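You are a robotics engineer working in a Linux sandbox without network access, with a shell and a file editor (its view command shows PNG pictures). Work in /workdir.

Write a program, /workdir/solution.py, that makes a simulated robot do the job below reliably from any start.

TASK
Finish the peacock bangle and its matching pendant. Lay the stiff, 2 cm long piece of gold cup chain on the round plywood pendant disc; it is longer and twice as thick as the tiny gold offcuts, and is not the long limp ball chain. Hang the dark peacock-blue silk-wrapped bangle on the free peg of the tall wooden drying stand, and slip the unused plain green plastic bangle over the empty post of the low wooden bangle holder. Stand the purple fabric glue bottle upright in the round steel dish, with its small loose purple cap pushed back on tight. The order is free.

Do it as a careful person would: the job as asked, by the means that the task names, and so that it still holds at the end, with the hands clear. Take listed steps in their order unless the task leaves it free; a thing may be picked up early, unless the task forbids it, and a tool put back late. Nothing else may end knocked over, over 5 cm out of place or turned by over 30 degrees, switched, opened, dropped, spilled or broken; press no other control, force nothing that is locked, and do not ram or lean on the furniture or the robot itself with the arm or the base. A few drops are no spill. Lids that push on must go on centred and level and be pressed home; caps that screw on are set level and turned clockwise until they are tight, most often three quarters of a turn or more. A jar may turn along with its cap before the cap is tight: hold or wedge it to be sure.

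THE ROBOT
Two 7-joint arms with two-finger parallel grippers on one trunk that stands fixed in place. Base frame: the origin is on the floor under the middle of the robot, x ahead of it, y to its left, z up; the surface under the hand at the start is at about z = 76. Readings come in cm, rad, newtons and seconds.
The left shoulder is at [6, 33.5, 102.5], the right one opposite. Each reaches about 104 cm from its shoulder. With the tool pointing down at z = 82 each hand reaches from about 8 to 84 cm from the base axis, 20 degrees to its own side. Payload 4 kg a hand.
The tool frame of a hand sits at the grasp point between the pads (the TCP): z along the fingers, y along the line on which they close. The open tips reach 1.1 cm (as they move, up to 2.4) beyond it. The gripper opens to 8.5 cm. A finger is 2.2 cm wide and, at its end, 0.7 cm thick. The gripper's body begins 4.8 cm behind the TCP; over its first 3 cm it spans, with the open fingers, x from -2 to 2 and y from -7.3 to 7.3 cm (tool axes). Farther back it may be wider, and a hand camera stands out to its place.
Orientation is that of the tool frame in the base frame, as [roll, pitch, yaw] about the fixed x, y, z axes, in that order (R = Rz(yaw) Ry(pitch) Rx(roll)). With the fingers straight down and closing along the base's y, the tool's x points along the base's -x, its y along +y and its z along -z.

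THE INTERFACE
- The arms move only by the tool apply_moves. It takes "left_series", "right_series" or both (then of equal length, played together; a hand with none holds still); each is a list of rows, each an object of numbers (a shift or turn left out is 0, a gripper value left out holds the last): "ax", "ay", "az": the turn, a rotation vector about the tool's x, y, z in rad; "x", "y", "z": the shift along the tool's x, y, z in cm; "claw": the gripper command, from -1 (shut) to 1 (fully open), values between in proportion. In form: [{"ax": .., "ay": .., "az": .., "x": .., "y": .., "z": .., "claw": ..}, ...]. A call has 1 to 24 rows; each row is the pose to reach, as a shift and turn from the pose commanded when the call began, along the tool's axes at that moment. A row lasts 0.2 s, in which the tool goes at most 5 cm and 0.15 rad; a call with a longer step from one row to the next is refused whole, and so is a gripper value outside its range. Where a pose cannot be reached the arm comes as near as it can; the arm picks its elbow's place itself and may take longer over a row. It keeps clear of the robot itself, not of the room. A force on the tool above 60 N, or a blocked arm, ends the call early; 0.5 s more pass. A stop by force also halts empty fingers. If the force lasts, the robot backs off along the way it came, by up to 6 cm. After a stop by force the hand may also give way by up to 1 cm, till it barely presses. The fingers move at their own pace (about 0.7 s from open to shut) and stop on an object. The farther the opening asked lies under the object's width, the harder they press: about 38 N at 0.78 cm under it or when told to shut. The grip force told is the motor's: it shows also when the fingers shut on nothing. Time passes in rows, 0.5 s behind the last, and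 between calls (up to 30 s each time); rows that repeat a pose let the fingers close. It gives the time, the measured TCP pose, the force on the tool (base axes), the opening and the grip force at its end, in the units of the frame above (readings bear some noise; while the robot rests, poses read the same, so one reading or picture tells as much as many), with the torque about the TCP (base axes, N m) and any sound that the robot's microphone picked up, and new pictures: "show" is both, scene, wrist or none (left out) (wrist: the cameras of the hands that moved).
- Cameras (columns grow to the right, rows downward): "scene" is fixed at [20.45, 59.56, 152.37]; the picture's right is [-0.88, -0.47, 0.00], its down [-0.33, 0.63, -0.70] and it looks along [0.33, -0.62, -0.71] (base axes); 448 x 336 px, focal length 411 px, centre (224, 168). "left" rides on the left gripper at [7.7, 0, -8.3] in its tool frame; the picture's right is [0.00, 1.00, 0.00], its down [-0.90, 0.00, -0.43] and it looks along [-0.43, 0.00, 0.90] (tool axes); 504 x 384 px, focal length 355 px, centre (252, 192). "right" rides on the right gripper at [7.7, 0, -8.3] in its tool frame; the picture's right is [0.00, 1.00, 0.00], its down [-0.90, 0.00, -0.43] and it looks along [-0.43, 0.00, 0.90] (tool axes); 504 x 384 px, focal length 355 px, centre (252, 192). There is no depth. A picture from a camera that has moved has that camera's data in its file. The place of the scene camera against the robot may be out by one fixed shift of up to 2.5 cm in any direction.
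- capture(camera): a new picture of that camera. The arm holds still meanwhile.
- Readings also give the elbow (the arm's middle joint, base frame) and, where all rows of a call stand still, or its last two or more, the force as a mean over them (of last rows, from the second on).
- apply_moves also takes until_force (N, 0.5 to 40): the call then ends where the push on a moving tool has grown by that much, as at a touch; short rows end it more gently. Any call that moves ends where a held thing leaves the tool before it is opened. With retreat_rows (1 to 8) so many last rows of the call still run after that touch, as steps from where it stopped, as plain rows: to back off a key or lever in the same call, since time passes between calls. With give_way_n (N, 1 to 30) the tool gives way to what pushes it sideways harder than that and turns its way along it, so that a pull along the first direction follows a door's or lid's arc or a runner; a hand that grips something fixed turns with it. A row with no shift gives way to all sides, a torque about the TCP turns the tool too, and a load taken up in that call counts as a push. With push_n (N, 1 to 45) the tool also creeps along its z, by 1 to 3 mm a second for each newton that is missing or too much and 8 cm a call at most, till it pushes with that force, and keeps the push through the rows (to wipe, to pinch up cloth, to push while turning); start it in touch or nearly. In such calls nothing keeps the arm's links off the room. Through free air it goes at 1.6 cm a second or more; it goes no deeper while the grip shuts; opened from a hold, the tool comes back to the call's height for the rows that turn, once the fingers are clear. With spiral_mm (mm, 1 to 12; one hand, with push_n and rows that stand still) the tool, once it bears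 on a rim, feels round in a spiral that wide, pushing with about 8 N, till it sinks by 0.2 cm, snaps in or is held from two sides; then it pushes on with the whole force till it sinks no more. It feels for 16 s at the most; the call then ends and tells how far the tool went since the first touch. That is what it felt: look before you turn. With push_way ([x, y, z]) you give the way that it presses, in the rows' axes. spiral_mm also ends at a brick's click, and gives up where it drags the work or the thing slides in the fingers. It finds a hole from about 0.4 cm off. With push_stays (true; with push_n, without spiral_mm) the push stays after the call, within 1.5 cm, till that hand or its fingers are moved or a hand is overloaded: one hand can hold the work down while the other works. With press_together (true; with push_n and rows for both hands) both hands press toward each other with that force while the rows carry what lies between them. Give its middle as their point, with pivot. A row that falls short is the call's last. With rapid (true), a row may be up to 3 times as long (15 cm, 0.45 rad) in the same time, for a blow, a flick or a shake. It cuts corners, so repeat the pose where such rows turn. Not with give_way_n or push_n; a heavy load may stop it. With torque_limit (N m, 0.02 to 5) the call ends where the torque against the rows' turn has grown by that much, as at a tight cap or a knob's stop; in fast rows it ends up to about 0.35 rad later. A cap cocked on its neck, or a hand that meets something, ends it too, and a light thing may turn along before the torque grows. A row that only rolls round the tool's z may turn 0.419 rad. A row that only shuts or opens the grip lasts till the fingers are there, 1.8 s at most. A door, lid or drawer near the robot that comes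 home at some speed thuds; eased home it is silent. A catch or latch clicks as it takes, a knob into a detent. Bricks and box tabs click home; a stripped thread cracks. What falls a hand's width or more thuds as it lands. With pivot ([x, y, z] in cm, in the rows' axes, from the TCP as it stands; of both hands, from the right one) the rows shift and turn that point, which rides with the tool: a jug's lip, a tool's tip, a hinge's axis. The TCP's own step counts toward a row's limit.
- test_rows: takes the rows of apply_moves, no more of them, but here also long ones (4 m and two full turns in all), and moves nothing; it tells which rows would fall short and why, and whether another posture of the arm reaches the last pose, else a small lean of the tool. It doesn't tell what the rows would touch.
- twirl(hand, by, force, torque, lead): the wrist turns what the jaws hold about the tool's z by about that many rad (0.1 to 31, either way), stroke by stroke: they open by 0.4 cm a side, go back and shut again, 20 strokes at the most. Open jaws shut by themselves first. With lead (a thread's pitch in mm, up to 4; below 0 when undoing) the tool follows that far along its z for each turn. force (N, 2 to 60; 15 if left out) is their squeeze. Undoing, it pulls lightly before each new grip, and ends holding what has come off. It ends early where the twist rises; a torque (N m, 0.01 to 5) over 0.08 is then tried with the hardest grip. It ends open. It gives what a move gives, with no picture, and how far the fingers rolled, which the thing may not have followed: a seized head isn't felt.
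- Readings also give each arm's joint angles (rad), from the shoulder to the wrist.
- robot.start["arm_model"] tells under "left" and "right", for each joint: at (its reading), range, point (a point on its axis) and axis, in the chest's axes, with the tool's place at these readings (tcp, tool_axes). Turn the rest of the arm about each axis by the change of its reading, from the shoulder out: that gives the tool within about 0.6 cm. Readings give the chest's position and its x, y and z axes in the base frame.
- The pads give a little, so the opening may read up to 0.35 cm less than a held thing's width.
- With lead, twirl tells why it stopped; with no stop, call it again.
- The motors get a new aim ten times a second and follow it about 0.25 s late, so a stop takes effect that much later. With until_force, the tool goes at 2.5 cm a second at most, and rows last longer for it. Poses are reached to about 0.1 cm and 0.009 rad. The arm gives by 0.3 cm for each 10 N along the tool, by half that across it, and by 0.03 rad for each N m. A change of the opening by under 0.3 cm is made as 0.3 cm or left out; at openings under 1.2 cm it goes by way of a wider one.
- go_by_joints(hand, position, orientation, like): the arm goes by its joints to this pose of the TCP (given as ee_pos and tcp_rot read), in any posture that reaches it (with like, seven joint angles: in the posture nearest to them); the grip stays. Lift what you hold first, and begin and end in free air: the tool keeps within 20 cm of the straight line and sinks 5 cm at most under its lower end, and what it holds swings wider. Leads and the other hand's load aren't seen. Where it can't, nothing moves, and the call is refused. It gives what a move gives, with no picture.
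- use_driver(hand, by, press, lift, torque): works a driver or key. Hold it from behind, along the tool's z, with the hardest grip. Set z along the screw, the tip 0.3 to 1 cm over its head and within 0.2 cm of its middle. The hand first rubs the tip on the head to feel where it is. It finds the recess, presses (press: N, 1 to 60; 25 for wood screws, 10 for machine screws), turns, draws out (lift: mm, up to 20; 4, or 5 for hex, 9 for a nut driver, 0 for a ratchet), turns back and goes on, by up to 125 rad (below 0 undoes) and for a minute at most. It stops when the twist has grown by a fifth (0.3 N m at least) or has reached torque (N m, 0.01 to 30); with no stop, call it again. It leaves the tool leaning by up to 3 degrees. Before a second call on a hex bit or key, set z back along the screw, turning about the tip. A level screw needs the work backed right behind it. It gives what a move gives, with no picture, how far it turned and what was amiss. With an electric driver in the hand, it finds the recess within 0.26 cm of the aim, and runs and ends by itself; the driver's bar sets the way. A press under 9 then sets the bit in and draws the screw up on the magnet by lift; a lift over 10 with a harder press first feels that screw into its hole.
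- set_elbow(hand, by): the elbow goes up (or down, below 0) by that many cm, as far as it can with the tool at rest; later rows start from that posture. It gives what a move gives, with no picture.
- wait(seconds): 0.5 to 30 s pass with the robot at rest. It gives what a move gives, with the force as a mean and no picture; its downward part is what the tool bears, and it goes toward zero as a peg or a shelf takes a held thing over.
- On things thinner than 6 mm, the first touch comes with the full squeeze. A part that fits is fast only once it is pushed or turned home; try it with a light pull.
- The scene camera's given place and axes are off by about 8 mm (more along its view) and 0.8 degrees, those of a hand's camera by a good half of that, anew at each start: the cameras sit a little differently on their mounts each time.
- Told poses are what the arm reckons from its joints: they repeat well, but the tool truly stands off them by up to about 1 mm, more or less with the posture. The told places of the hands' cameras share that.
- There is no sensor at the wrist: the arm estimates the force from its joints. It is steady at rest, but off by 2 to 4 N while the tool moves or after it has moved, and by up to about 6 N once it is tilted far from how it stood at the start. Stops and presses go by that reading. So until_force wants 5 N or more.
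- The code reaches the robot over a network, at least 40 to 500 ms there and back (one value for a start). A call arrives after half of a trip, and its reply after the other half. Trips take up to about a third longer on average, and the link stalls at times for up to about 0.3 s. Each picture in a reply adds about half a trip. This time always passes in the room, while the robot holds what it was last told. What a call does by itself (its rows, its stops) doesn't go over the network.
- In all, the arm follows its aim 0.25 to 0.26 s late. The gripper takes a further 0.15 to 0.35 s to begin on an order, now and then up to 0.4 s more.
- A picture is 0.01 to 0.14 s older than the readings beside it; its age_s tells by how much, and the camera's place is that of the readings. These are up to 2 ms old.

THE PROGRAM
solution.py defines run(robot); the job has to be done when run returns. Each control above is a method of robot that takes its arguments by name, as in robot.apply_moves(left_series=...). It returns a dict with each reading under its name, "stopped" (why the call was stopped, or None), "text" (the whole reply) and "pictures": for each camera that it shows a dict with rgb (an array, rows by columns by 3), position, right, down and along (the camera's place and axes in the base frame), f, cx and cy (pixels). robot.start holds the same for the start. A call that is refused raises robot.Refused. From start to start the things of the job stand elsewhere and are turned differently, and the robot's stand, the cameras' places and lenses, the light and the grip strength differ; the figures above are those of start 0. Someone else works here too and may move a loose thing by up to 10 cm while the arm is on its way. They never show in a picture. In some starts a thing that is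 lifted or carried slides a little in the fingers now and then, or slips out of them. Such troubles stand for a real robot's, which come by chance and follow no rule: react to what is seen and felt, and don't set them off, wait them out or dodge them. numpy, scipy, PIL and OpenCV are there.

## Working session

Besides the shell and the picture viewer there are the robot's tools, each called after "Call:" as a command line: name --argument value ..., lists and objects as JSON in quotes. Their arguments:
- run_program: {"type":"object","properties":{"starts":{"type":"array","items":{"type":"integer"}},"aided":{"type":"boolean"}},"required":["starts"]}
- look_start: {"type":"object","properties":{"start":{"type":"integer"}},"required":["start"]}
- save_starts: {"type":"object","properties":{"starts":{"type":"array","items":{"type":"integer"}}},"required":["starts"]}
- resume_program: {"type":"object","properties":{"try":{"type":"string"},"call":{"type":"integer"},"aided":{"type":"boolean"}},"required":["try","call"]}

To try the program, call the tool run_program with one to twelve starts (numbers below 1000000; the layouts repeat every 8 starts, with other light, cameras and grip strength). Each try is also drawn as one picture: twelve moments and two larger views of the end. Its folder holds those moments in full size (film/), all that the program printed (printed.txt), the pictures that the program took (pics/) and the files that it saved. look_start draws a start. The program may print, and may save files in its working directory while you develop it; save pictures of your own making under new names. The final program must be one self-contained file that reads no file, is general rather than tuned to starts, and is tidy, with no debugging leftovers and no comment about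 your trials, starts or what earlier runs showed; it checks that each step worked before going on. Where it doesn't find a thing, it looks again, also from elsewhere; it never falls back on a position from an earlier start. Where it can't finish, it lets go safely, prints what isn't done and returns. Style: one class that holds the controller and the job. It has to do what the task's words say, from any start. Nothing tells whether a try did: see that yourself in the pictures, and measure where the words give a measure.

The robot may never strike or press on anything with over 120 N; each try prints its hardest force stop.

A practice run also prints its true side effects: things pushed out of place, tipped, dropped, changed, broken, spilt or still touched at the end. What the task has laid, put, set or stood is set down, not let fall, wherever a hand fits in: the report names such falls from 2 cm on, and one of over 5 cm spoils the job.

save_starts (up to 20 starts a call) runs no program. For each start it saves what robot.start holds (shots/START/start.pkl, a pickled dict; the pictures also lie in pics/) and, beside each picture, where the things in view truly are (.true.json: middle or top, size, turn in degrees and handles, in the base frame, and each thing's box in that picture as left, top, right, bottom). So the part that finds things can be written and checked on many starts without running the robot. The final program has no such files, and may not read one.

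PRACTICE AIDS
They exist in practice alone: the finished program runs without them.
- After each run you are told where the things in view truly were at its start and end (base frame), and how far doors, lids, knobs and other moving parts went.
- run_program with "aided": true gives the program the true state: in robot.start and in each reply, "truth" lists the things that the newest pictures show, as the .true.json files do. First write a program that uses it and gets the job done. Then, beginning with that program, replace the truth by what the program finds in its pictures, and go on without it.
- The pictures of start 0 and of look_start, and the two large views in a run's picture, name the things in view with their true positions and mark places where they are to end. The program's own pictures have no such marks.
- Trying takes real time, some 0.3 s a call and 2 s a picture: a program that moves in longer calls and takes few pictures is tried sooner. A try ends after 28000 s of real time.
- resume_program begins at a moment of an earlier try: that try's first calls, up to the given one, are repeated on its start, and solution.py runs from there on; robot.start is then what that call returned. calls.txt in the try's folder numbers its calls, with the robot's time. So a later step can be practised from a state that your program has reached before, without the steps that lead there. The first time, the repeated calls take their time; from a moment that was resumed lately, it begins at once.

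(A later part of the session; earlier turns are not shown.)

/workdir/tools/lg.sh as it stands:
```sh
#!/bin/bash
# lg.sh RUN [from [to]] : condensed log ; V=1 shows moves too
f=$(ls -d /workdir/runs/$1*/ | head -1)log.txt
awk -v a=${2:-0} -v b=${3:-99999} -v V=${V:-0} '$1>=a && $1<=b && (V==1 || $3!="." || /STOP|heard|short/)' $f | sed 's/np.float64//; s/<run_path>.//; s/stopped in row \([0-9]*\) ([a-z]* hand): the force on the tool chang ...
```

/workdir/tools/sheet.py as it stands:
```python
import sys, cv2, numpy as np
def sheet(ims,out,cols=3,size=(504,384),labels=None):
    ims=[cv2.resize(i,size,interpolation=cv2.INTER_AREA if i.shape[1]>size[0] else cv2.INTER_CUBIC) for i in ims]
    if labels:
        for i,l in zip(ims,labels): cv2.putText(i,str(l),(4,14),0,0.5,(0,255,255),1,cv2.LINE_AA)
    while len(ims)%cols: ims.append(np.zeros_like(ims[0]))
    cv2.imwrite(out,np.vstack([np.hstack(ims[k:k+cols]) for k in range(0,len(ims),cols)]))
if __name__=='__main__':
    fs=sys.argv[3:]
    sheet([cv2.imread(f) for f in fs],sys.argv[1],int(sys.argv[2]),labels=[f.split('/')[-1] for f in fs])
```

```bash
cd /workdir; cat src/dev.py; cat exp/ld.py; cat tools/fs.py; ls runs/019_start19
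```

```text
# ------------------------------------------------------------------ development wrapper (not shipped)
import pickle, time, traceback, os


class Dev(BangleJob):
    def __init__(self, robot):
        self.out = open('log.txt', 'w', buffering=1); self.n = 0; self.nfit = 0; self.depth = 0; self.quiet = 0; self.pics = []
        os.makedirs('fits', exist_ok=True)
        super().__init__(robot)

    def note(self, *a):
        print('%3d %5.0f' % (self.n, self.state.get('time_s', 0)), *a, file=self.out)

    def call(self, control, **kw):
        self.n += 1
        try:
            r = super().call(control, **kw)
        except self.robot.Refused as e:
            self.note('REFUSED', control, e); raise
        h = 'left' if 'left_series' in kw else 'right' if 'right_series' in kw else kw.get('hand')
        txt = [l for l in r['text'].split('\n') if any(k in l for k in ('heard', 'reach', 'short', 'stop', 'block', 'left the', 'slip'))]
        if control == 'test_rows':
            if 'fall short' in r['text']: self.note('TEST', h, r['text'][:330].replace('\n', ' '))
        elif h:
            T = self.tool(h); z = T[:3, 2]; rows = kw.get(h + '_series', [])
            opts = {k: v for k, v in kw.items() if k in ('until_force', 'push_n')}
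            self.note('  .' if control == 'apply_moves' else control, h[0], len(rows), opts or '', T[:3, 3].round(2), 'hd%.0f t%.0f%s' % (np.degrees(np.arctan2(z[1], z[0])), np.degrees(np.arccos(-z[2])), 'f' * int(T[2, 0] < -0.02)),
                      'w%.2f g%.1f' % (self.state[h + '_opening'], self.state[h + '_grasp_force']), 'F', np.round(self.state[h + '_ft_force']).astype(int), 'q', np.round(self.state[h + '_joint angles'], 1), 'e%.0f' % self.state[h + '_elbow'][2], 'STOP ' + str(r['stopped']) if r['stopped'] else '', ' | '.join(t for t in txt if 'stop' not in t)[:200])
        elif txt: self.note(control, txt)
        return r

    def as_view(self, hand, picture):
        v = super().as_view(hand, picture); v.n = self.n
        self.pics.append(dict(n=self.n, hand=hand, pic={k: a for k, a in picture.items() if k != 'rgb'}, png=cv2.imencode('.png', picture['rgb'])[1],
                              state={k: a for k, a in self.state.items() if k not in ('pictures', 'text', 'arm_model', 'truth')}, places=dict(self.places), held=self.held and Record(**vars(self.held))))
        return v

    def search(self, name, views):
        self.quiet += 1; ok = super().search(name, views); self.quiet -= 1
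        if ok:
            f = self.fit(name, self.places[name], views, (0,) * 6)
        else: self.note('SEARCH', name, 'not found')
        return ok

    def fit(self, name, pose, views, spread, axes=np.eye(3)):
        f = super().fit(name, pose, views, spread, axes)
        if not self.quiet:
            m = THINGS[name].middle; d = (carried(f.pose, m) - carried(pose, m)) @ axes
            ang = np.degrees(np.arccos(np.clip(f.pose[:3, 2] @ pose[:3, 2] / np.linalg.norm(pose[:3, 2]) / np.linalg.norm(f.pose[:3, 2]), -1, 1)))
            self.note('FIT', name, 'slid' if spread is SLID else 'turned' if spread is SLID_AND_TURNED else '', carried(f.pose, m).round(2), 'ax', f.pose[:3, 2 if THINGS[name].round_when_upright else 0].round(2), 'd', d.round(2), '%.0fdeg m%.2f v%.2f c%.2f' % (ang, f.match, f.visible, f.cluttered))
            if len(views) <= 3:
                for v in views:
                    im = v.rgb[..., ::-1].copy()
                    for P, col in ((pose, (0, 0, 255)), (f.pose, (0, 255, 255))):
                        c = self.cover(v, [carried(P, p) for _, p in THINGS[name].parts]).astype(np.uint8)
                        cv2.drawContours(im, cv2.findContours(c, cv2.RETR_LIST, cv2.CHAIN_APPROX_NONE)[0], -1, col, 1)
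                    cv2.imwrite('fits/%03d_%s_%s.jpg' % (v.n, name, v.hand[0]), im)
        return f

    def calibrate(self, views):
        super().calibrate(views); self.note('CAL table %.2f' % self.table)

    def plan(self, name, goal):
        p = super().plan(name, goal); self.note('PLAN', name, p and (p.hand, round(p.cost, 1))); return p

    def recover(self):
        self.note('SETBACK', traceback.format_exc().strip().split('\n')[-1]); super().recover()


for _m in ('pick', 'lift', 'put', 'release', 'set_aside', 'survey', 'look_round', 'bring_in', 'inspect', 'shed_threads', 'press_cap'):
    def _wrap(self, *a, _m=_m, **k):
        self.note('==', _m, a[0] if a and isinstance(a[0], str) else ''); return getattr(BangleJob, _m)(self, *a, **k)
    if hasattr(BangleJob, _m): setattr(Dev, _m, _wrap)


def run(robot):
    np.set_printoptions(precision=2, suppress=True, linewidth=200)
    job = Dev(robot)
    try:
        job.work()
    finally:
        job.note('END cpu %.0f' % time.process_time())
        pickle.dump(dict(pics=job.pics, start=robot.start, world=(job.clutter, job.table, job.mounts, job.gains)), open('dev.pkl', 'wb'))
from off import *
def load(run):
    d=pickle.load(open(glob.glob('/workdir/runs/%s*/dev.pkl'%run)[0],'rb'))
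    j=BangleJob(types.SimpleNamespace(start=d['start'],Refused=RuntimeError))
    j.clutter,j.table,j.mounts,j.gains=d['world']; j.pics=d['pics']
    return j
def at(j,n,hand=None):
    p=[p for p in j.pics if p['n']==n and hand in (None,p['hand'])][0]
    j.state.update(p['state']); j.places=dict(p['places']); j.held=p['held'] and Record(**vars(p['held']))
    return j.as_view(p['hand'],dict(p['pic'],rgb=cv2.imdecode(p['png'],1)))
def crop(j,v,pt,half,size=500):
    s=carried(j.projector(v),np.array([pt]))[0]; c=s[:2]/s[2]; k=size/2/(half*v.lens[0,0]/s[2])
    return cv2.warpAffine(v.rgb[...,::-1],np.array([[k,0,size/2-k*c[0]],[0,k,size/2-k*c[1]]]),(size,size),flags=cv2.INTER_CUBIC)
import sys,glob,subprocess
run=glob.glob('/workdir/runs/%s*'%sys.argv[1])[0]
fs=[sorted(glob.glob(run+'/fits/%s*'%a))[0] for a in sys.argv[2:]]
subprocess.run(['python3','/workdir/tools/sheet.py','/workdir/view/a.png','3']+fs)
calls.txt
dev.pkl
film
film.png
fits
log.txt
pics
printed.txt
solution.py
```

```bash
cd /workdir; W=130 tools/lg.sh 019_start19 | grep -v "FIT \(stand\|holder\|dish\)" | awk '$1>230' | head -90
```

```text
236 368 FIT bottle slid [91.34 -17.97 87.61] ax [-0. -0. 1.] d [-0.6 -0.01 0.61] 0deg m0.55 v0.62 c0.12
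236 368 FIT bottle turned [90.83 -18.11 87.54] ax [0.22 0.06 0.97] d [-0.99 -0. 0.25] 13deg m0.93 v0.70 c0.07
239 371 FIT bottle slid [91.18 -18.09 88.5] ax [0. 0. 1.] d [0.02 -0. -0.06] 0deg m0.93 v0.69 c0.08
239 371 FIT bottle turned [91.17 -18.1 88.49] ax [0.01 0. 1.] d [0. 0. -0.06] 0deg m0.93 v0.69 c0.08
240 373 == bring_in bottle
242 378 . r 10 {'until_force': 5} [90.09 -18.39 85.68] hd15 t63 w3.85 g29.5 F [-2 1 -1] q [-0.1 1.1 -0.4 1.3 -0.1 -0.4 0.6] e121 S
244 378 FIT bottle slid [91.3 -18.07 83.91] ax [-0. 0. 1.] d [-0.08 0. 0.03] 0deg m0.95 v0.38 c0.05
244 378 FIT bottle turned [91.32 -18.06 83.99] ax [-0.01 0. 1.] d [0.01 0. 0.01] 0deg m0.95 v0.38 c0.05
244 378 == release 
249 384 FIT bottle [91.19 -18.18 84.96] ax [-0.24 -0.04 0.97] d [-0.11 -0.11 1.05] 14deg m0.91 v0.56 c0.22
249 384 PLAN bottle ('right', (0.5))
249 384 == pick bottle
257 398 FIT bottle [91.34 -18.05 84.96] ax [-0.24 -0.04 0.97] d [0.14 0.13 0.] 0deg m0.90 v0.61 c0.02
260 403 FIT bottle [91.64 -18.07 84.96] ax [-0.24 -0.03 0.97] d [0.31 -0.02 0.] 0deg m0.87 v0.90 c0.03
262 406 == lift 
263 408 == put bottle
273 423 FIT bottle slid [91.36 -17.96 87.47] ax [0. -0. 1.] d [-0.67 -0.01 0.69] 0deg m0.54 v0.62 c0.12
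273 423 FIT bottle turned [90.73 -18.13 87.54] ax [0.24 0.06 0.97] d [-1.05 -0.01 0.15] 14deg m0.93 v0.71 c0.07
276 425 FIT bottle slid [91.31 -17.94 88.43] ax [0. 0. 1.] d [-0.01 -0.01 0.05] 0deg m0.93 v0.69 c0.07
276 425 FIT bottle turned [91.31 -17.95 88.46] ax [-0. 0. 1.] d [0.01 -0. 0.03] 0deg m0.92 v0.69 c0.07
277 427 == bring_in bottle
279 433 . r 10 {'until_force': 5} [90. -18.38 85.6] hd15 t64 w3.88 g30.1 F [-3 1 0] q [-0.2 1.2 -0.6 1.3 -0.2 -0.4 0.8] e119 STOP 
281 433 FIT bottle slid [91.21 -18.03 83.95] ax [-0. -0. 1.] d [0. -0. -0.04] 0deg m0.95 v0.38 c0.05
281 433 FIT bottle turned [91.25 -18.02 83.94] ax [-0.01 -0. 1.] d [0.01 -0. 0.] 1deg m0.95 v0.38 c0.05
281 433 == release 
286 438 FIT bottle [91.03 -18.11 85.03] ax [-0.23 -0.06 0.97] d [-0.18 -0.08 1.08] 14deg m0.90 v0.55 c0.22
286 438 PLAN bottle ('right', (0.4))
286 438 == pick bottle
293 454 set_elbow r 0 [81.7 -20.4 92.59] hd14 t64 w6.09 g0.0 F [-4 1 0] q [-0. 0.8 -0.2 1.7 0.1 -0.5 0.1] e131 
295 455 FIT bottle [91.23 -18.05 85.03] ax [-0.23 -0.05 0.97] d [0.19 0.06 0.] 0deg m0.89 v0.61 c0.01
298 460 FIT bottle [91.57 -18.05 85.03] ax [-0.23 -0.04 0.97] d [0.35 0. 0.] 0deg m0.85 v0.89 c0.02
300 464 == lift 
301 465 == put bottle
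311 481 FIT bottle slid [91.33 -17.95 87.58] ax [0. -0. 1.] d [-0.69 -0. 0.65] 0deg m0.54 v0.62 c0.12
311 481 FIT bottle turned [90.77 -18.09 87.54] ax [0.23 0.06 0.97] d [-1.1 -0.01 0.23] 14deg m0.93 v0.71 c0.07
314 483 FIT bottle slid [91.26 -18.02 88.42] ax [0. 0. 1.] d [0.01 0. 0.01] 0deg m0.93 v0.69 c0.08
314 483 FIT bottle turned [91.27 -18.01 88.43] ax [0. 0.01 1.] d [0.02 -0. 0.02] 0deg m0.93 v0.69 c0.07
315 485 == bring_in bottle
319 490 FIT bottle slid [91.33 -18.03 83.95] ax [-0. -0.01 1.] d [0.01 0. -0.01] 0deg m0.95 v0.38 c0.05
319 490 FIT bottle turned [91.33 -18.02 83.93] ax [-0. -0.01 1.] d [-0.01 -0.01 -0.01] 0deg m0.95 v0.38 c0.05
319 490 == release 
324 497 FIT bottle [91.26 -18.05 85.12] ax [-0.26 -0.07 0.96] d [-0.08 -0.03 1.17] 15deg m0.89 v0.56 c0.21
324 497 PLAN green ('right', (0.9))
324 497 == pick green
331 519 set_elbow r 0 [68.51 -4.03 92.19] hd-15 t35 w8.36 g0.1 F [-4 1 0] q [0.8 0.8 0.4 1.3 0.3 0.7 -1.1] e132 
333 520 FIT green [73.55 -5.38 76.58] ax [0. 0. 1.] d [-0.02 -0.01 0.] 0deg m0.94 v1.00 c0.00
336 525 FIT green [73.56 -5.38 76.58] ax [0. 0. 1.] d [0.01 0. 0.] 0deg m0.82 v0.84 c0.00
338 529 == lift 
338 529 == shed_threads 
343 541 FIT green slid [73.56 -5.32 82.74] ax [0. -0. 1.] d [0.09 -0.01 -0.18] 0deg m0.79 v0.78 c0.01
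343 541 FIT green turned [73.55 -5.32 82.73] ax [-0.01 0. 1.] d [0.07 -0.01 -0.17] 1deg m0.79 v0.78 c0.01
343 541 == put green
348 550 FIT green slid [47.39 30.87 88.19] ax [-0.11 -0.18 0.98] d [0.04 0.01 -0.09] 0deg m0.63 v0.76 c0.01
348 550 FIT green turned [47.36 30.86 88.27] ax [-0.13 -0.22 0.97] d [0.08 -0.02 -0.16] 3deg m0.62 v0.75 c0.01
349 551 == bring_in green
351 558 . r 7 {'until_force': 5} [47. 30.57 79.82] hd60 t47 w6.79 g29.0 F [-3 0 1] q [1. 1. 0. 1.6 0.4 -0.2 -0.3] e126 STOP r7 tou
352 558 FIT green slid [47.04 30.61 78.52] ax [-0.11 -0.18 0.98] d [-0.06 0.01 -0.33] 0deg m0.55 v0.57 c0.00
352 558 FIT green turned [47.05 30.64 78.56] ax [-0.12 -0.2 0.97] d [-0.01 0. -0.34] 1deg m0.54 v0.59 c0.00
352 558 == release 
356 564 FIT green [47.36 31.23 77.14] ax [-0.09 -0.2 0.97] d [0.32 0.63 -1.39] 2deg m0.60 v0.83 c0.00
356 564 PLAN peacock ('left', (2.2))
356 564 == pick peacock
364 584 FIT peacock [75.05 14.28 76.63] ax [0. 0. 1.] d [0.01 -0. 0.] 0deg m0.73 v1.00 c0.11
367 589 FIT peacock [75.02 14.33 76.63] ax [0. 0. 1.] d [-0.04 0.05 0.] 0deg m0.62 v0.96 c0.06
369 594 . l 6 [74.26 14.66 78.42] hd-27 t50 w5.84 g3.9 F [1 1 0] q [-0.4 1.3 -1. 1.7 -0.6 -0.5 1.5] e116 STOP stopped in row 6 (le
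369 594 == lift 
370 596 == put peacock
375 606 FIT peacock slid [42.68 -30.72 100.02] ax [-1. 0. -0.] d [-0.37 -0.01 0.84] 0deg m0.31 v0.93 c0.46
375 606 FIT peacock turned [42.52 -30.72 100.] ax [-0.99 -0.03 -0.11] d [-0.23 0. 0.76] 6deg m0.31 v0.92 c0.45
377 609 FIT peacock slid [42.39 -30.46 91.32] ax [-1. 0. -0.] d [-0.12 0.01 0.17] 0deg m0.31 v0.95 c0.38
377 609 FIT peacock turned [42.42 -30.44 91.37] ax [-1. 0. 0.01] d [-0.18 0.01 0.14] 0deg m0.32 v0.94 c0.37
378 611 == bring_in peacock
381 617 FIT peacock slid [49.96 -30.53 90.08] ax [-1. -0. 0.] d [-0.19 0. 0.13] 0deg m0.34 v0.95 c0.35
381 617 FIT peacock turned [49.79 -30.52 90.11] ax [-1. -0.01 -0.02] d [-0.08 0.01 -0.] 1deg m0.34 v0.94 c0.35
381 617 == release 
385 622 FIT peacock [50.13 -30.66 89.25] ax [-0.93 0.06 0.36] d [0.18 -0.13 -0.83] 21deg m0.55 v0.95 c0.36
385 622 PLAN chain ('left', (0.2))
385 622 == pick chain
391 636 FIT chain [36.71 11.54 76.15] ax [-0.99 0.17 0.] d [-0.04 0.03 0.] 0deg m0.93 v1.00 c0.07
394 641 FIT chain [36.72 11.58 76.15] ax [-0.99 0.15 0.] d [0.01 0.04 0.] 0deg m0.83 v1.00 c0.24
396 644 . l 8 {'until_force': 5} [36.75 11.53 78.42] hd-67 t0 w1.65 g0.0 F [1 -1 0] q [1.2 0.7 0.8 2.1 -0.8 0.7 0.4] e134 STOP r5 
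397 646 == lift 
398 648 == put chain
401 650 FIT disc [47.65 13.93 76.13] ax [0. 0. 1.] d [-0.04 0.03 0.] 0deg m0.99 v0.99 c0.00
402 652 == bring_in chain
404 658 . l 10 {'until_force': 5} [47.67 13.91 78.7] hd162 t0 w0.35 g25.4 F [1 0 2] q [0.9 0.8 0.7 1.8 -0.7 0.8 0.7] e132 STOP r8 
405 658 FIT disc [47.61 13.9 76.13] ax [0. 0. 1.] d [-0.04 -0.03 0.] 0deg m0.99 v0.51 c0.00
405 658 == release 
409 663 FIT chain [47.63 13.93 76.43] ax [-0.87 0.5 0.] d [0. 0. 0.] 0deg m0.53 v1.00 c0.00
409 663 == inspect peacock
```

```bash
cd /workdir; W=130 tools/lg.sh 019_start16 | grep -i "peacock\|SETBACK" | head -50
```

```text
 68 90 FIT peacock [75.14 9.2 76.67] ax [0. 0. 1.] d [0. 0. 0.] 0deg m0.71 v1.00 c0.10
196 316 FIT peacock [75.38 9.15 76.67] ax [0. 0. 1.] d [0.24 -0.04 0.] 0deg m0.63 v0.36 c0.06
196 316 PLAN peacock ('right', (2.3))
196 316 == pick peacock
204 334 FIT peacock [75.26 9.3 76.67] ax [0. 0. 1.] d [0.12 0.11 0.] 0deg m0.66 v1.00 c0.36
207 339 FIT peacock [75.87 9.37 76.67] ax [0. 0. 1.] d [0.61 0.07 0.] 0deg m0.61 v1.00 c0.57
207 339 SETBACK NoneType: None
209 343 PLAN peacock ('right', (2.4))
209 343 == pick peacock
216 362 FIT peacock [75.05 9.41 76.67] ax [0. 0. 1.] d [-0.81 0.04 0.] 0deg m0.42 v1.00 c0.06
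219 366 FIT peacock [75.32 11.44 76.67] ax [0. 0. 1.] d [0.27 2.03 0.] 0deg m0.49 v1.00 c0.41
219 366 SETBACK NoneType: None
221 370 PLAN peacock ('right', (2.7))
221 370 == pick peacock
227 386 FIT peacock [75.15 9.3 76.67] ax [0. 0. 1.] d [-0.17 -2.14 0.] 0deg m0.67 v1.00 c0.35
227 386 SETBACK NoneType: None
228 388 PLAN peacock ('right', (2.3))
228 388 == pick peacock
232 391 FIT peacock [75.26 9.33 76.67] ax [0. 0. 1.] d [0.11 0.03 0.] 0deg m0.68 v1.00 c0.37
235 396 FIT peacock [75.9 9.44 76.67] ax [0. 0. 1.] d [0.64 0.11 0.] 0deg m0.60 v1.00 c0.58
235 396 SETBACK NoneType: None
237 400 PLAN peacock ('right', (2.4))
237 400 == pick peacock
243 416 FIT peacock [75.02 9.36 76.67] ax [0. 0. 1.] d [-0.87 -0.08 0.] 0deg m0.43 v1.00 c0.06
246 420 FIT peacock [75.32 11.39 76.67] ax [0. 0. 1.] d [0.3 2.03 0.] 0deg m0.50 v1.00 c0.39
246 420 SETBACK NoneType: None
248 424 PLAN peacock ('right', (2.6))
248 424 == pick peacock
252 428 FIT peacock [74.99 9.6 76.67] ax [0. 0. 1.] d [-0.33 -1.79 0.] 0deg m0.43 v1.00 c0.03
252 428 SETBACK NoneType: None
253 430 PLAN peacock ('right', (2.4))
253 430 == pick peacock
259 445 FIT peacock [75.26 9.31 76.67] ax [0. 0. 1.] d [0.27 -0.28 0.] 0deg m0.67 v1.00 c0.36
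262 450 FIT peacock [75.98 9.35 76.67] ax [0. 0. 1.] d [0.72 0.03 0.] 0deg m0.62 v1.00 c0.57
262 450 SETBACK NoneType: None
299 516 PLAN peacock ('right', (2.4))
299 516 == pick peacock
305 527 FIT peacock [75.01 9.38 76.67] ax [0. 0. 1.] d [-0.97 0.03 0.] 0deg m0.42 v1.00 c0.06
308 532 FIT peacock [75.46 11.41 76.67] ax [0. 0. 1.] d [0.45 2.03 0.] 0deg m0.49 v1.00 c0.46
308 532 SETBACK NoneType: None
310 536 PLAN peacock ('right', (2.8))
310 536 == pick peacock
316 551 FIT peacock [75.17 9.29 76.67] ax [0. 0. 1.] d [-0.29 -2.12 0.] 0deg m0.67 v1.00 c0.35
316 551 SETBACK NoneType: None
317 552 PLAN peacock ('right', (2.3))
317 552 == pick peacock
321 556 FIT peacock [75.28 9.28 76.67] ax [0. 0. 1.] d [0.11 -0.01 0.] 0deg m0.67 v1.00 c0.37
324 561 FIT peacock [76.03 9.32 76.67] ax [0. 0. 1.] d [0.75 0.04 0.] 0deg m0.61 v1.00 c0.58
324 561 SETBACK NoneType: None
326 565 PLAN peacock ('right', (2.4))
```

```bash
cd /workdir; W=150 tools/lg.sh 019_start19 | awk '$1>=60 && $1<=135' | head -50; ls runs/019_start19/fits | head -30
```

```text
 68 98 CAL table 75.98
 68 98 FIT bottle [68.24 0.33 77.88] ax [-1. -0.07 0.] d [0. 0. 0.] 0deg m0.93 v0.92 c0.06
 68 98 FIT cap [51.96 1.04 77.48] ax [0. 0. 1.] d [0. 0. 0.] 0deg m0.86 v1.00 c0.00
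 68 98 FIT green [73.58 -5.37 76.58] ax [0. 0. 1.] d [0. 0. 0.] 0deg m0.89 v0.95 c0.02
 68 98 FIT peacock [75.05 14.29 76.63] ax [0. 0. 1.] d [0. 0. 0.] 0deg m0.72 v1.00 c0.08
 68 98 FIT stand [50.91 -25.07 84.73] ax [1. -0. 0.] d [0. 0. 0.] 0deg m0.94 v0.83 c0.06
 68 98 FIT holder [51.93 30.93 80.53] ax [1. -0. 0.] d [0. 0. 0.] 0deg m0.96 v0.93 c0.03
 68 98 FIT dish [91.28 -18.27 78.03] ax [0. 0. 1.] d [0. 0. 0.] 0deg m0.95 v0.91 c0.03
 68 98 FIT disc [47.69 13.9 76.13] ax [0. 0. 1.] d [0. 0. 0.] 0deg m0.98 v0.97 c0.01
 68 98 FIT chain [36.75 11.51 76.15] ax [-0.98 0.2 0.] d [0. 0. 0.] 0deg m0.73 v0.94 c0.04
 68 98 PLAN bottle ('right', (1.8))
 68 98 == pick bottle
 74 122 FIT bottle [68.29 0.34 77.88] ax [-1. -0.08 0.] d [0.05 0.01 0.] 1deg m0.94 v0.97 c0.23
 77 127 FIT bottle [68.44 0.41 77.88] ax [-1. -0.09 0.] d [0.15 0.07 0.] 0deg m0.88 v0.94 c0.30
 79 130 == lift 
 80 132 == put bottle
 91 153 FIT bottle slid [91.17 -18.24 88.65] ax [-0. -0. 1.] d [0.08 0.01 -0.14] 0deg m0.92 v0.74 c0.07
 91 153 FIT bottle turned [91.18 -18.23 88.66] ax [0. 0. 1.] d [0.09 0.01 -0.14] 0deg m0.92 v0.74 c0.07
 91 153 FIT dish [91.24 -18. 78.03] ax [0. 0. 1.] d [-0.04 0.27 0.] 0deg m0.97 v0.46 c0.01
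 92 156 == bring_in bottle
 94 161 . r 10 {'until_force': 5} [90.16 -18.27 83.98] hd15 t58 w3.85 g29.3 F [-4 0 0] q [-0.1 1.1 -0.5 1.3 -0.6 -0.2 1.] e120 STOP r9 touch
 96 161 FIT dish [91.31 -17.97 78.03] ax [0. 0. 1.] d [0.07 0.04 0.] 0deg m0.95 v0.24 c0.01
 96 161 FIT bottle slid [91.28 -18. 84.03] ax [-0.01 -0. 1.] d [0.05 0.02 -0.05] 0deg m0.95 v0.50 c0.06
 96 161 FIT bottle turned [91.26 -18. 84.02] ax [0. -0. 1.] d [0.03 0.01 -0.06] 1deg m0.95 v0.50 c0.06
 96 161 == release 
101 166 FIT bottle [91.29 -17.94 84.84] ax [-0.22 -0.06 0.97] d [0. 0.06 0.81] 12deg m0.90 v0.56 c0.21
101 166 PLAN bottle ('right', (0.4))
101 166 == pick bottle
108 182 set_elbow r 0 [82.02 -20.43 92.57] hd15 t63 w5.95 g0.0 F [-4 2 -1] q [-0.1 0.8 -0.3 1.7 0.1 -0.4 0.2] e131 
110 183 FIT bottle [91.44 -17.88 84.84] ax [-0.22 -0.06 0.97] d [0.15 0.06 0.] 0deg m0.91 v0.61 c0.01
113 188 FIT bottle [91.62 -17.88 84.84] ax [-0.22 -0.06 0.97] d [0.18 -0.01 0.] 0deg m0.87 v0.91 c0.03
115 191 == lift 
116 193 == put bottle
126 207 FIT bottle slid [91.4 -17.95 87.62] ax [0. -0. 1.] d [-0.6 -0.01 0.58] 0deg m0.56 v0.62 c0.12
126 207 FIT bottle turned [90.94 -18.08 87.6] ax [0.22 0.06 0.97] d [-0.92 -0. 0.23] 13deg m0.92 v0.69 c0.08
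126 207 FIT dish [91.26 -17.96 78.03] ax [0. 0. 1.] d [-0.05 0. 0.] 0deg m0.95 v0.38 c0.02
129 210 FIT bottle slid [91.28 -17.93 88.41] ax [-0. -0.01 1.] d [-0.03 -0. 0.01] 0deg m0.92 v0.68 c0.08
129 210 FIT bottle turned [91.27 -17.93 88.42] ax [-0. -0.01 1.] d [-0.03 0. -0.01] 0deg m0.92 v0.68 c0.07
129 210 FIT dish [91.2 -17.95 78.03] ax [0. 0. 1.] d [-0.06 0.01 0.] 0deg m0.92 v0.39 c0.03
130 212 == bring_in bottle
132 217 . r 10 {'until_force': 5} [89.99 -18.26 85.6] hd15 t63 w3.85 g29.6 F [-2 2 0] q [0. 1.1 -0.2 1.3 0.1 -0.3 0.2] e122 STOP r10 touch
134 217 FIT dish [91.29 -17.89 78.03] ax [0. 0. 1.] d [0.09 0.06 0.] 0deg m0.99 v0.24 c0.00
134 217 FIT bottle slid [91.21 -17.93 83.89] ax [-0. 0. 1.] d [-0.02 -0. -0.02] 0deg m0.95 v0.36 c0.04
134 217 FIT bottle turned [91.2 -17.94 83.89] ax [-0. 0. 1.] d [-0.02 0. -0.04] 0deg m0.95 v0.36 c0.04
134 217 == release 
074_bottle_r.jpg
077_bottle_r.jpg
090_bottle_l.jpg
090_dish_l.jpg
091_bottle_r.jpg
091_dish_r.jpg
095_bottle_l.jpg
095_dish_l.jpg
096_bottle_r.jpg
096_dish_r.jpg
100_bottle_l.jpg
101_bottle_r.jpg
110_bottle_r.jpg
113_bottle_r.jpg
125_bottle_l.jpg
125_dish_l.jpg
126_bottle_r.jpg
126_dish_r.jpg
128_bottle_l.jpg
128_dish_l.jpg
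129_bottle_r.jpg
129_dish_r.jpg
133_bottle_l.jpg
133_dish_l.jpg
134_bottle_r.jpg
134_dish_r.jpg
138_bottle_l.jpg
139_bottle_r.jpg
147_bottle_r.jpg
150_bottle_r.jpg
```

```bash
cd /workdir; python3 tools/fs.py 019_start16 204_pea 207_pea 216_pea 219_pea 227_pea 252_pea; cp view/a.png view/b.png
```

```text
(no output)
```

View /workdir/view/b.png

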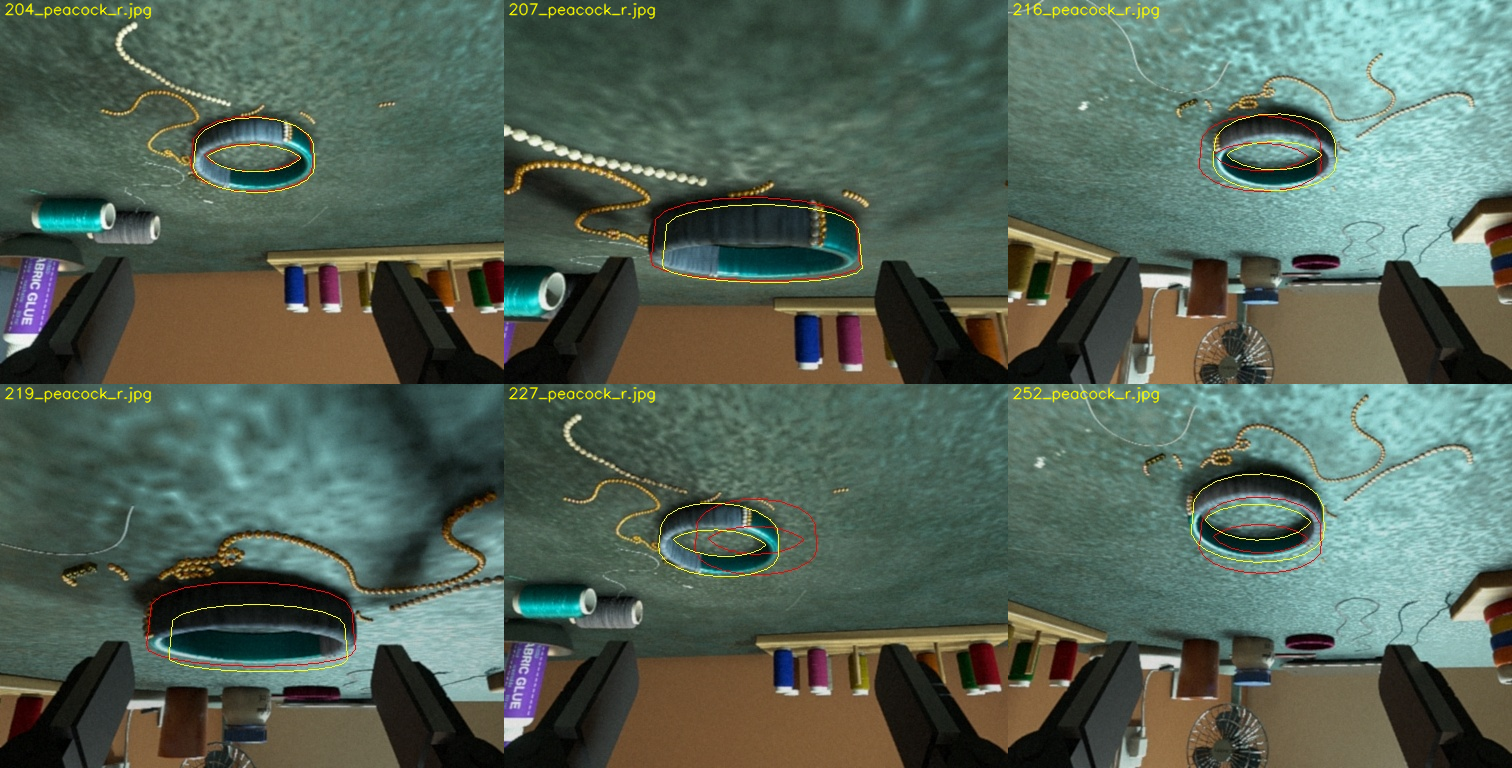

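```bash
cd /workdir; python3 tools/fs.py 019_start19 095_bot 096_bot 100_bot 101_bot 110_bot 113_bot; cat runs/019_start19/printed.txt; grep -c "== pick" runs/019_start19/log.txt; tail -25 runs/019_start19/log.txt | cut -c1-170
```

```text
The job is done.
23
940  1498   . r 3  [ 90.05 -18.98  91.92] hd15 t56 w1.15 g29.7 F [-5  2 12] q [ 0.   1.  -0.2  1.2  0.2 -0.   0.1] e127  
941  1500   . r 3  [ 90.08 -18.98  91.91] hd15 t56 w1.15 g29.9 F [-5  2 13] q [ 0.   1.  -0.2  1.2  0.2 -0.   0.1] e127  
942  1501   . r 3  [ 90.02 -19.    91.9 ] hd14 t56 w1.15 g30.2 F [-4  2 15] q [ 0.   1.  -0.2  1.2  0.2 -0.   0.1] e127  
943  1502   . r 3  [ 90.03 -19.    91.9 ] hd14 t57 w1.15 g29.7 F [-4  2 16] q [ 0.   1.  -0.2  1.2  0.2 -0.   0.1] e127  
944  1503   . r 3  [ 89.99 -18.95  91.98] hd15 t55 w1.15 g30.1 F [-3  2  2] q [ 0.   1.  -0.2  1.2  0.1  0.   0.1] e127  
944  1503 == release 
945  1505   . r 1  [ 89.96 -19.    91.85] hd15 t55 w3.04 g0.0 F [-4  1 -1] q [ 0.   1.  -0.2  1.2  0.1  0.   0.1] e127  
946  1507   . r 7  [ 82.82 -20.83  97.07] hd15 t55 w3.04 g0.0 F [-4  0 -1] q [-0.   0.7 -0.2  1.5  0.1 -0.   0. ] e134  
949  1508 FIT cap  [ 91.35 -18.63  90.23] ax [-0.  0.  1.] d [-0.07 -0.05  0.  ] 0deg m0.80 v0.56 c0.16
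949  1508 == inspect peacock
949  1508 == look_round 
951  1514   . l 21  [ 58.67  31.25 112.04] hd-37 t32 w8.47 g0.1 F [2 1 1] q [ 2.3 -0.3  2.4  1.5 -0.2  1.   0.3] e143  
952  1517   . l 12  [ 41.96  55.93 111.96] hd30 t20 w8.47 g0.1 F [0 0 1] q [ 1.9  0.   2.6  1.7 -0.   1.1  0.1] e145  
953  1519   . r 1  [ 82.84 -20.86  97.07] hd15 t55 w8.50 g0.0 F [-4  0 -1] q [-0.   0.7 -0.2  1.5  0.1 -0.   0. ] e134  
955  1525   . r 22  [ 41.05 -22.94 106.35] hd-45 t40 w8.50 g0.1 F [-1  2  1] q [ 1.3  0.1  0.5  2.   0.7  1.2 -1.9] e144  
956  1525 FIT peacock  [ 48.74 -30.69  89.53] ax [-1.   -0.03 -0.04] d [ 0.01 -0.18  0.  ] 4deg m0.65 v0.81 c0.06
956  1525 == inspect bottle
956  1525 == look_round 
957  1526   . r 1  [ 41.05 -22.92 106.35] hd-45 t40 w8.50 g0.1 F [-1  2  1] q [ 1.3  0.1  0.5  2.   0.7  1.2 -1.9] e144  
959  1530   . r 16  [ 77.49 -10.59 106.23] hd-30 t60 w8.50 g0.0 F [-2  2 -1] q [ 0.9  0.8  0.5  1.1  0.7  0.9 -1.5] e130  
960  1532   . r 5  [ 77.54 -10.68  96.15] hd-30 t60 w8.50 g0.1 F [-1  1  0] q [ 0.9  1.   0.6  1.2  0.7  0.7 -1.7] e126  
961  1532 FIT bottle  [ 91.31 -18.65  83.98] ax [0. 0. 1.] d [-0.01 -0.09  0.  ] 0deg m0.68 v0.44 c0.09
963  1537   . r 21  [ 48.96 -46.82 111.88] hd-30 t28 w8.50 g0.0 F [-2  1  0] q [ 0.4 -0.   0.6  1.8  0.2  0.9 -0.4] e145  
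964  1539   . r 6  [ 42.03 -56.03 112.03] hd-31 t20 w8.50 g0.2 F [-2  1  0] q [ 0.2  0.   0.8  1.7 -0.   1.1  0.1] e145  
964  1539 END cpu 70
```

View /workdir/view/a.png

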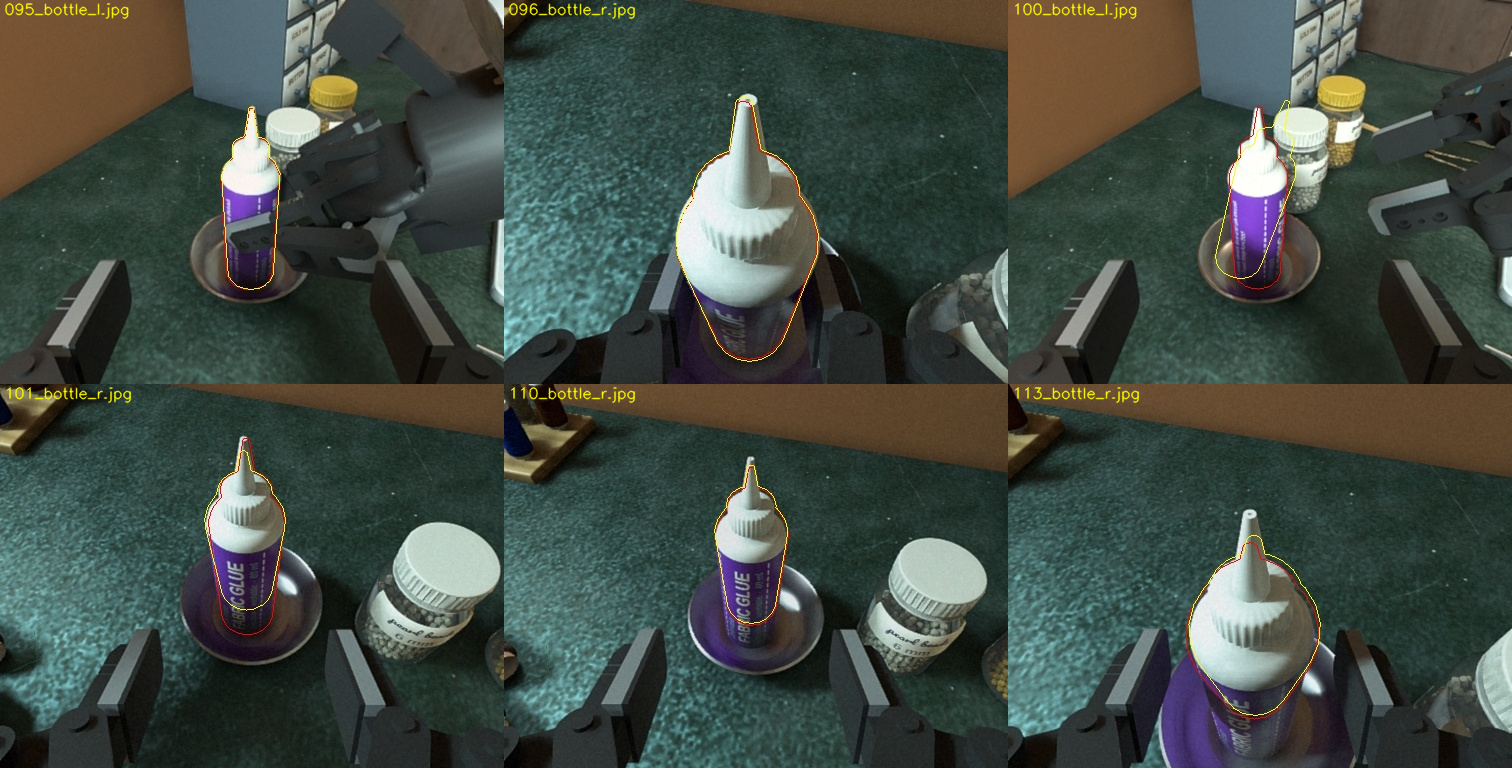

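```bash
cd /workdir; W=140 tools/lg.sh 019_start12 | awk '$1>=68' | grep -v "turned" | head -100
```

```text
 68 96 CAL table 76.14
 68 96 FIT bottle [63.24 0.33 78.04] ax [-1. -0.07 0.] d [0. 0. 0.] 0deg m0.95 v0.89 c0.08
 68 96 FIT cap [46.96 0.99 77.64] ax [0. 0. 1.] d [0. 0. 0.] 0deg m0.77 v1.00 c0.01
 68 96 FIT green [68.49 -5.31 76.74] ax [0. 0. 1.] d [0. 0. 0.] 0deg m0.87 v1.00 c0.03
 68 96 FIT peacock [69.99 14.23 76.79] ax [0. 0. 1.] d [0. 0. 0.] 0deg m0.72 v1.00 c0.11
 68 96 FIT stand [45.92 -24.89 84.89] ax [1. 0. 0.] d [0. 0. 0.] 0deg m0.94 v0.71 c0.04
 68 96 FIT holder [46.92 30.85 80.69] ax [1. 0.01 0.] d [0. 0. 0.] 0deg m0.95 v0.86 c0.04
 68 96 FIT dish [81.25 -12.47 78.19] ax [0. 0. 1.] d [0. 0. 0.] 0deg m0.94 v1.00 c0.05
 68 96 FIT disc [42.27 8.88 76.29] ax [0. 0. 1.] d [0. 0. 0.] 0deg m0.97 v0.82 c0.01
 68 96 FIT chain [66.32 5.66 76.31] ax [-0.63 -0.77 0.] d [0. 0. 0.] 0deg m0.80 v1.00 c0.02
 68 96 PLAN bottle ('left', (0.9))
 68 96 == pick bottle
 74 120 FIT bottle [63.12 0.2 78.04] ax [-1. -0.09 0.] d [-0.12 -0.14 0.] 1deg m0.93 v0.96 c0.26
 77 125 FIT bottle [63.28 0.15 78.04] ax [-1. -0.08 0.] d [0.16 -0.05 0.] 0deg m0.84 v0.96 c0.30
 79 129 == lift 
 80 130 == put bottle
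 91 151 FIT bottle slid [81.46 -12.62 88.49] ax [0. 0. 1.] d [-0.04 -0.01 0.29] 0deg m0.88 v0.63 c0.01
 91 151 FIT dish [81.33 -12.85 78.19] ax [0. 0. 1.] d [0.08 -0.38 0.] 0deg m0.92 v0.42 c0.02
 92 153 == bring_in bottle
 96 158 FIT dish [81.36 -12.9 78.19] ax [0. 0. 1.] d [0.03 -0.05 0.] 0deg m0.83 v0.27 c0.06
 96 158 FIT bottle slid [81.31 -12.82 83.91] ax [-0. -0. 1.] d [-0.02 -0.01 -0.05] 0deg m0.92 v0.38 c0.01
 96 158 == release 
101 164 FIT bottle [81.88 -12.94 84.01] ax [0.04 -0.03 1.] d [0.56 -0.11 0.1] 3deg m0.94 v0.48 c0.01
101 164 PLAN cap ('right', (0.5))
101 164 == pick cap
109 187 set_elbow r 0 [38.31 0.78 98.62] hd1 t55 w3.01 g0.0 F [-1 -3 1] q [1.8 0.4 0.5 2.1 -1.9 -0.8 0.9] e141 
111 189 FIT cap [46.85 1.08 77.64] ax [0. 0. 1.] d [-0.11 0.09 0.] 0deg m0.87 v1.00 c0.00
114 194 FIT cap [46.88 1.03 77.64] ax [0. 0. 1.] d [0.03 -0.05 0.] 0deg m0.93 v0.94 c0.03
116 196 == lift 
117 198 == put cap
127 217 FIT cap slid [82.09 -12.78 94.23] ax [-0. -0. 1.] d [0.11 0.01 0.22] 0deg m0.84 v0.36 c0.29
127 217 FIT bottle [82.12 -13.02 84.14] ax [0. 0. 1.] d [0.24 -0.09 0.] 0deg m0.97 v0.44 c0.18
130 219 FIT cap slid [82.13 -13.03 94.23] ax [0. -0. 1.] d [0.03 -0.01 -0.04] 0deg m0.94 v0.30 c0.28
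130 219 FIT bottle [82.12 -13.06 84.14] ax [0. 0. 1.] d [0.01 -0.04 0.] 0deg m0.96 v0.43 c0.18
131 221 == bring_in cap
133 225 . r 11 {'until_force': 5} [80.88 -13.39 92.77] hd15 t48 w0.99 g27.7 F [-1 0 2] q [0.3 0.8 0. 1.5 -0.5 0.1 0.5] e133 STOP r7 touch
135 225 FIT bottle [82.27 -12.94 84.14] ax [0. 0. 1.] d [0.15 0.12 0.] 0deg m0.92 v0.37 c0.09
135 225 == press_cap 
140 232 . r 3 [80.87 -13.42 92.6] hd15 t49 w0.99 g27.8 F [-3 -2 9] q [0.3 0.8 0. 1.5 -0.5 0. 0.5] e132 heard: snap
146 240 == release 
151 245 FIT cap [82.36 -13.1 90.69] ax [-0. 0. 1.] d [0.14 0.04 0.] 0deg m0.62 v0.59 c0.40
151 245 PLAN green ('right', (1.0))
151 245 == pick green
158 268 set_elbow r 0 [63.41 -4.07 98.53] hd-14 t35 w8.29 g0.1 F [0 -1 0] q [1. 0.6 0.5 1.4 0.3 0.8 -1.] e137 
160 270 FIT green [68.48 -5.28 76.74] ax [0. 0. 1.] d [-0.01 0.04 0.] 0deg m0.92 v1.00 c0.00
163 275 FIT green [68.48 -5.3 76.74] ax [0. 0. 1.] d [-0. -0.02 0.] 0deg m0.81 v0.80 c0.01
165 279 == lift 
165 279 == shed_threads 
170 290 FIT green slid [68.52 -5.3 82.71] ax [0. -0.01 1.] d [0.04 0. 0.03] 0deg m0.77 v0.78 c0.01
170 290 == put green
175 299 FIT green slid [42.3 30.81 88.31] ax [-0.11 -0.18 0.98] d [0.09 -0.01 -0.05] 0deg m0.58 v0.76 c0.02
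175 299 FIT holder [46.68 31.04 80.69] ax [1. 0.02 0.] d [-0.24 0.19 0.] 0deg m0.98 v0.72 c0.01
176 300 == bring_in green
178 307 . r 7 {'until_force': 5} [41.82 30.37 79.96] hd60 t46 w6.80 g27.4 F [-1 0 2] q [1.2 0.9 0.2 1.7 0.4 -0.3 -0.5] e128 STOP r6 touch
179 307 FIT holder [46.8 30.9 80.69] ax [1. 0.01 0.] d [0.12 -0.14 0.] 0deg m0.99 v0.45 c0.00
179 307 FIT green slid [41.91 30.51 78.39] ax [-0.11 -0.18 0.98] d [-0.22 0.01 -0.29] 0deg m0.51 v0.54 c0.00
179 307 == release 
183 312 FIT green [41.91 30.51 78.39] ax [-0.11 -0.18 0.98] d [0. 0. 0.] 0deg m0.00 v0.00 c0.00
183 312 == look_round 
191 331 set_elbow l 0 [35.16 42.3 112.3] hd-60 t40 w8.51 g0.0 F [2 0 2] q [0.9 -0.2 1.7 1.8 -0.5 1.5 1.9] e144 
197 342 set_elbow l 0 [32.29 20.96 104.59] hd45 t40 w8.51 g0.0 F [1 -1 2] q [1.7 1.5 2.6 2.1 -0.8 1.6 -0.] e107 left hand out of reach, appr
201 349 set_elbow l 0 [47.25 30.5 107.51] hd-164 t0 w8.51 g0.0 F [1 -2 1] q [0.7 0.3 0.8 1.5 -0.2 1.4 0.2] e143 
202 349 FIT bottle [82.27 -12.94 84.14] ax [0. 0. 1.] d [0. 0. 0.] 0deg m0.00 v0.00 c0.00
202 349 FIT peacock [70.25 14.22 76.79] ax [0. 0. 1.] d [0.26 -0.02 0.] 0deg m0.61 v0.38 c0.09
202 349 FIT stand [45.92 -24.89 84.89] ax [1. 0. 0.] d [0. 0. 0.] 0deg m0.00 v0.00 c0.00
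202 349 FIT holder [46.85 30.88 80.69] ax [1. 0. 0.] d [0.05 -0.02 0.] 0deg m0.91 v1.00 c0.02
202 349 FIT dish [81.36 -12.9 78.19] ax [0. 0. 1.] d [0. 0. 0.] 0deg m0.00 v0.00 c0.00
202 349 FIT disc [42.28 8.95 76.29] ax [0. 0. 1.] d [0.01 0.06 0.] 0deg m0.95 v0.68 c0.04
202 349 FIT chain [66.32 5.66 76.31] ax [-0.63 -0.77 0.] d [0. 0. 0.] 0deg m0.00 v0.00 c0.00
202 349 FIT green [42.08 30.73 78.14] ax [0. 0. 1.] d [0. 0. 0.] 0deg m0.50 v0.86 c0.00
202 349 PLAN peacock ('left', (3.1))
202 349 == pick peacock
207 361 FIT peacock [70.1 14.36 76.79] ax [0. 0. 1.] d [0.1 0.12 0.] 0deg m0.73 v1.00 c0.12
210 366 FIT peacock [70.01 14.41 76.79] ax [0. 0. 1.] d [-0.09 0.05 0.] 0deg m0.71 v0.77 c0.05
212 371 == lift 
213 374 . l 5 [69.18 14.51 82.62] hd-13 t50 w5.68 g3.7 F [1 -1 0] q [0.3 0.8 -0. 1.9 -0.2 -0.5 0.2] e132 STOP stopped in row 5 (left hand): 
213 374 SETBACK NoneType: None
214 375 == put peacock
218 385 FIT peacock slid [37.42 -30.44 100.26] ax [-0.98 0.04 0.17] d [-0.28 -0.03 0.54] 0deg m0.31 v0.71 c0.32
218 385 FIT stand [46. -25.09 84.89] ax [1. 0. 0.] d [0.08 -0.2 0.] 0deg m0.85 v0.86 c0.20
220 387 FIT peacock slid [37.34 -30.72 91.5] ax [-0.98 0.04 0.17] d [-0.28 -0.01 0.18] 0deg m0.37 v0.72 c0.18
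220 387 FIT stand [45.98 -25.05 84.89] ax [1. 0.01 0.] d [-0.02 0.04 0.] 0deg m0.83 v0.49 c0.11
221 389 == bring_in peacock
224 396 FIT stand [45.89 -25.12 84.89] ax [1. 0.02 0.] d [-0.08 -0.07 0.] 0deg m0.82 v0.33 c0.09
224 396 FIT peacock slid [44.38 -30.56 90.29] ax [-0.99 0.04 0.16] d [0.1 -0.01 -0.18] 0deg m0.36 v0.70 c0.22
224 396 == release 
228 401 FIT peacock [45.55 -30.78 89.09] ax [-0.95 0.01 0.32] d [1.17 -0.22 -1.19] 9deg m0.56 v0.94 c0.34
228 401 PLAN chain ('left', (0.3))
228 401 == pick chain
234 416 FIT chain [66.35 5.77 76.31] ax [-0.63 -0.78 0.] d [0.03 0.11 0.] 0deg m0.91 v1.00 c0.00
237 421 FIT chain [66.38 5.79 76.31] ax [-0.62 -0.79 0.] d [0.03 0.03 0.] 0deg m0.71 v1.00 c0.07
239 425 . l 8 {'until_force': 5} [66.38 5.78 78.43] hd-110 t0 w1.60 g0.0 F [2 -3 4] q [0.7 1.1 0.7 0.9 -0.6 1.3 -1.] e119 STOP r6 touch
240 426 == lift 
241 428 == put chain
244 433 FIT disc [42.39 8.83 76.29] ax [0. 0. 1.] d [0.13 -0.06 0.] 0deg m0.98 v1.00 c0.00
245 435 == bring_in chain
247 440 . l 11 {'until_force': 5} [42.45 8.78 78.71] hd-175 t0 w0.35 g23.5 F [2 -3 2] q [0.8 0.7 0.3 1.9 -0.3 0.6 0.5] e135 STOP r9 touch
248 440 FIT disc [42.43 8.82 76.29] ax [0. 0. 1.] d [0.04 -0.01 0.] 0deg m0.82 v0.51 c0.09
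248 440 == release 
252 446 FIT chain [42.5 8.86 76.59] ax [-0.71 0.71 -0.] d [0.05 0.1 0.] 0deg m0.54 v1.00 c0.00
```

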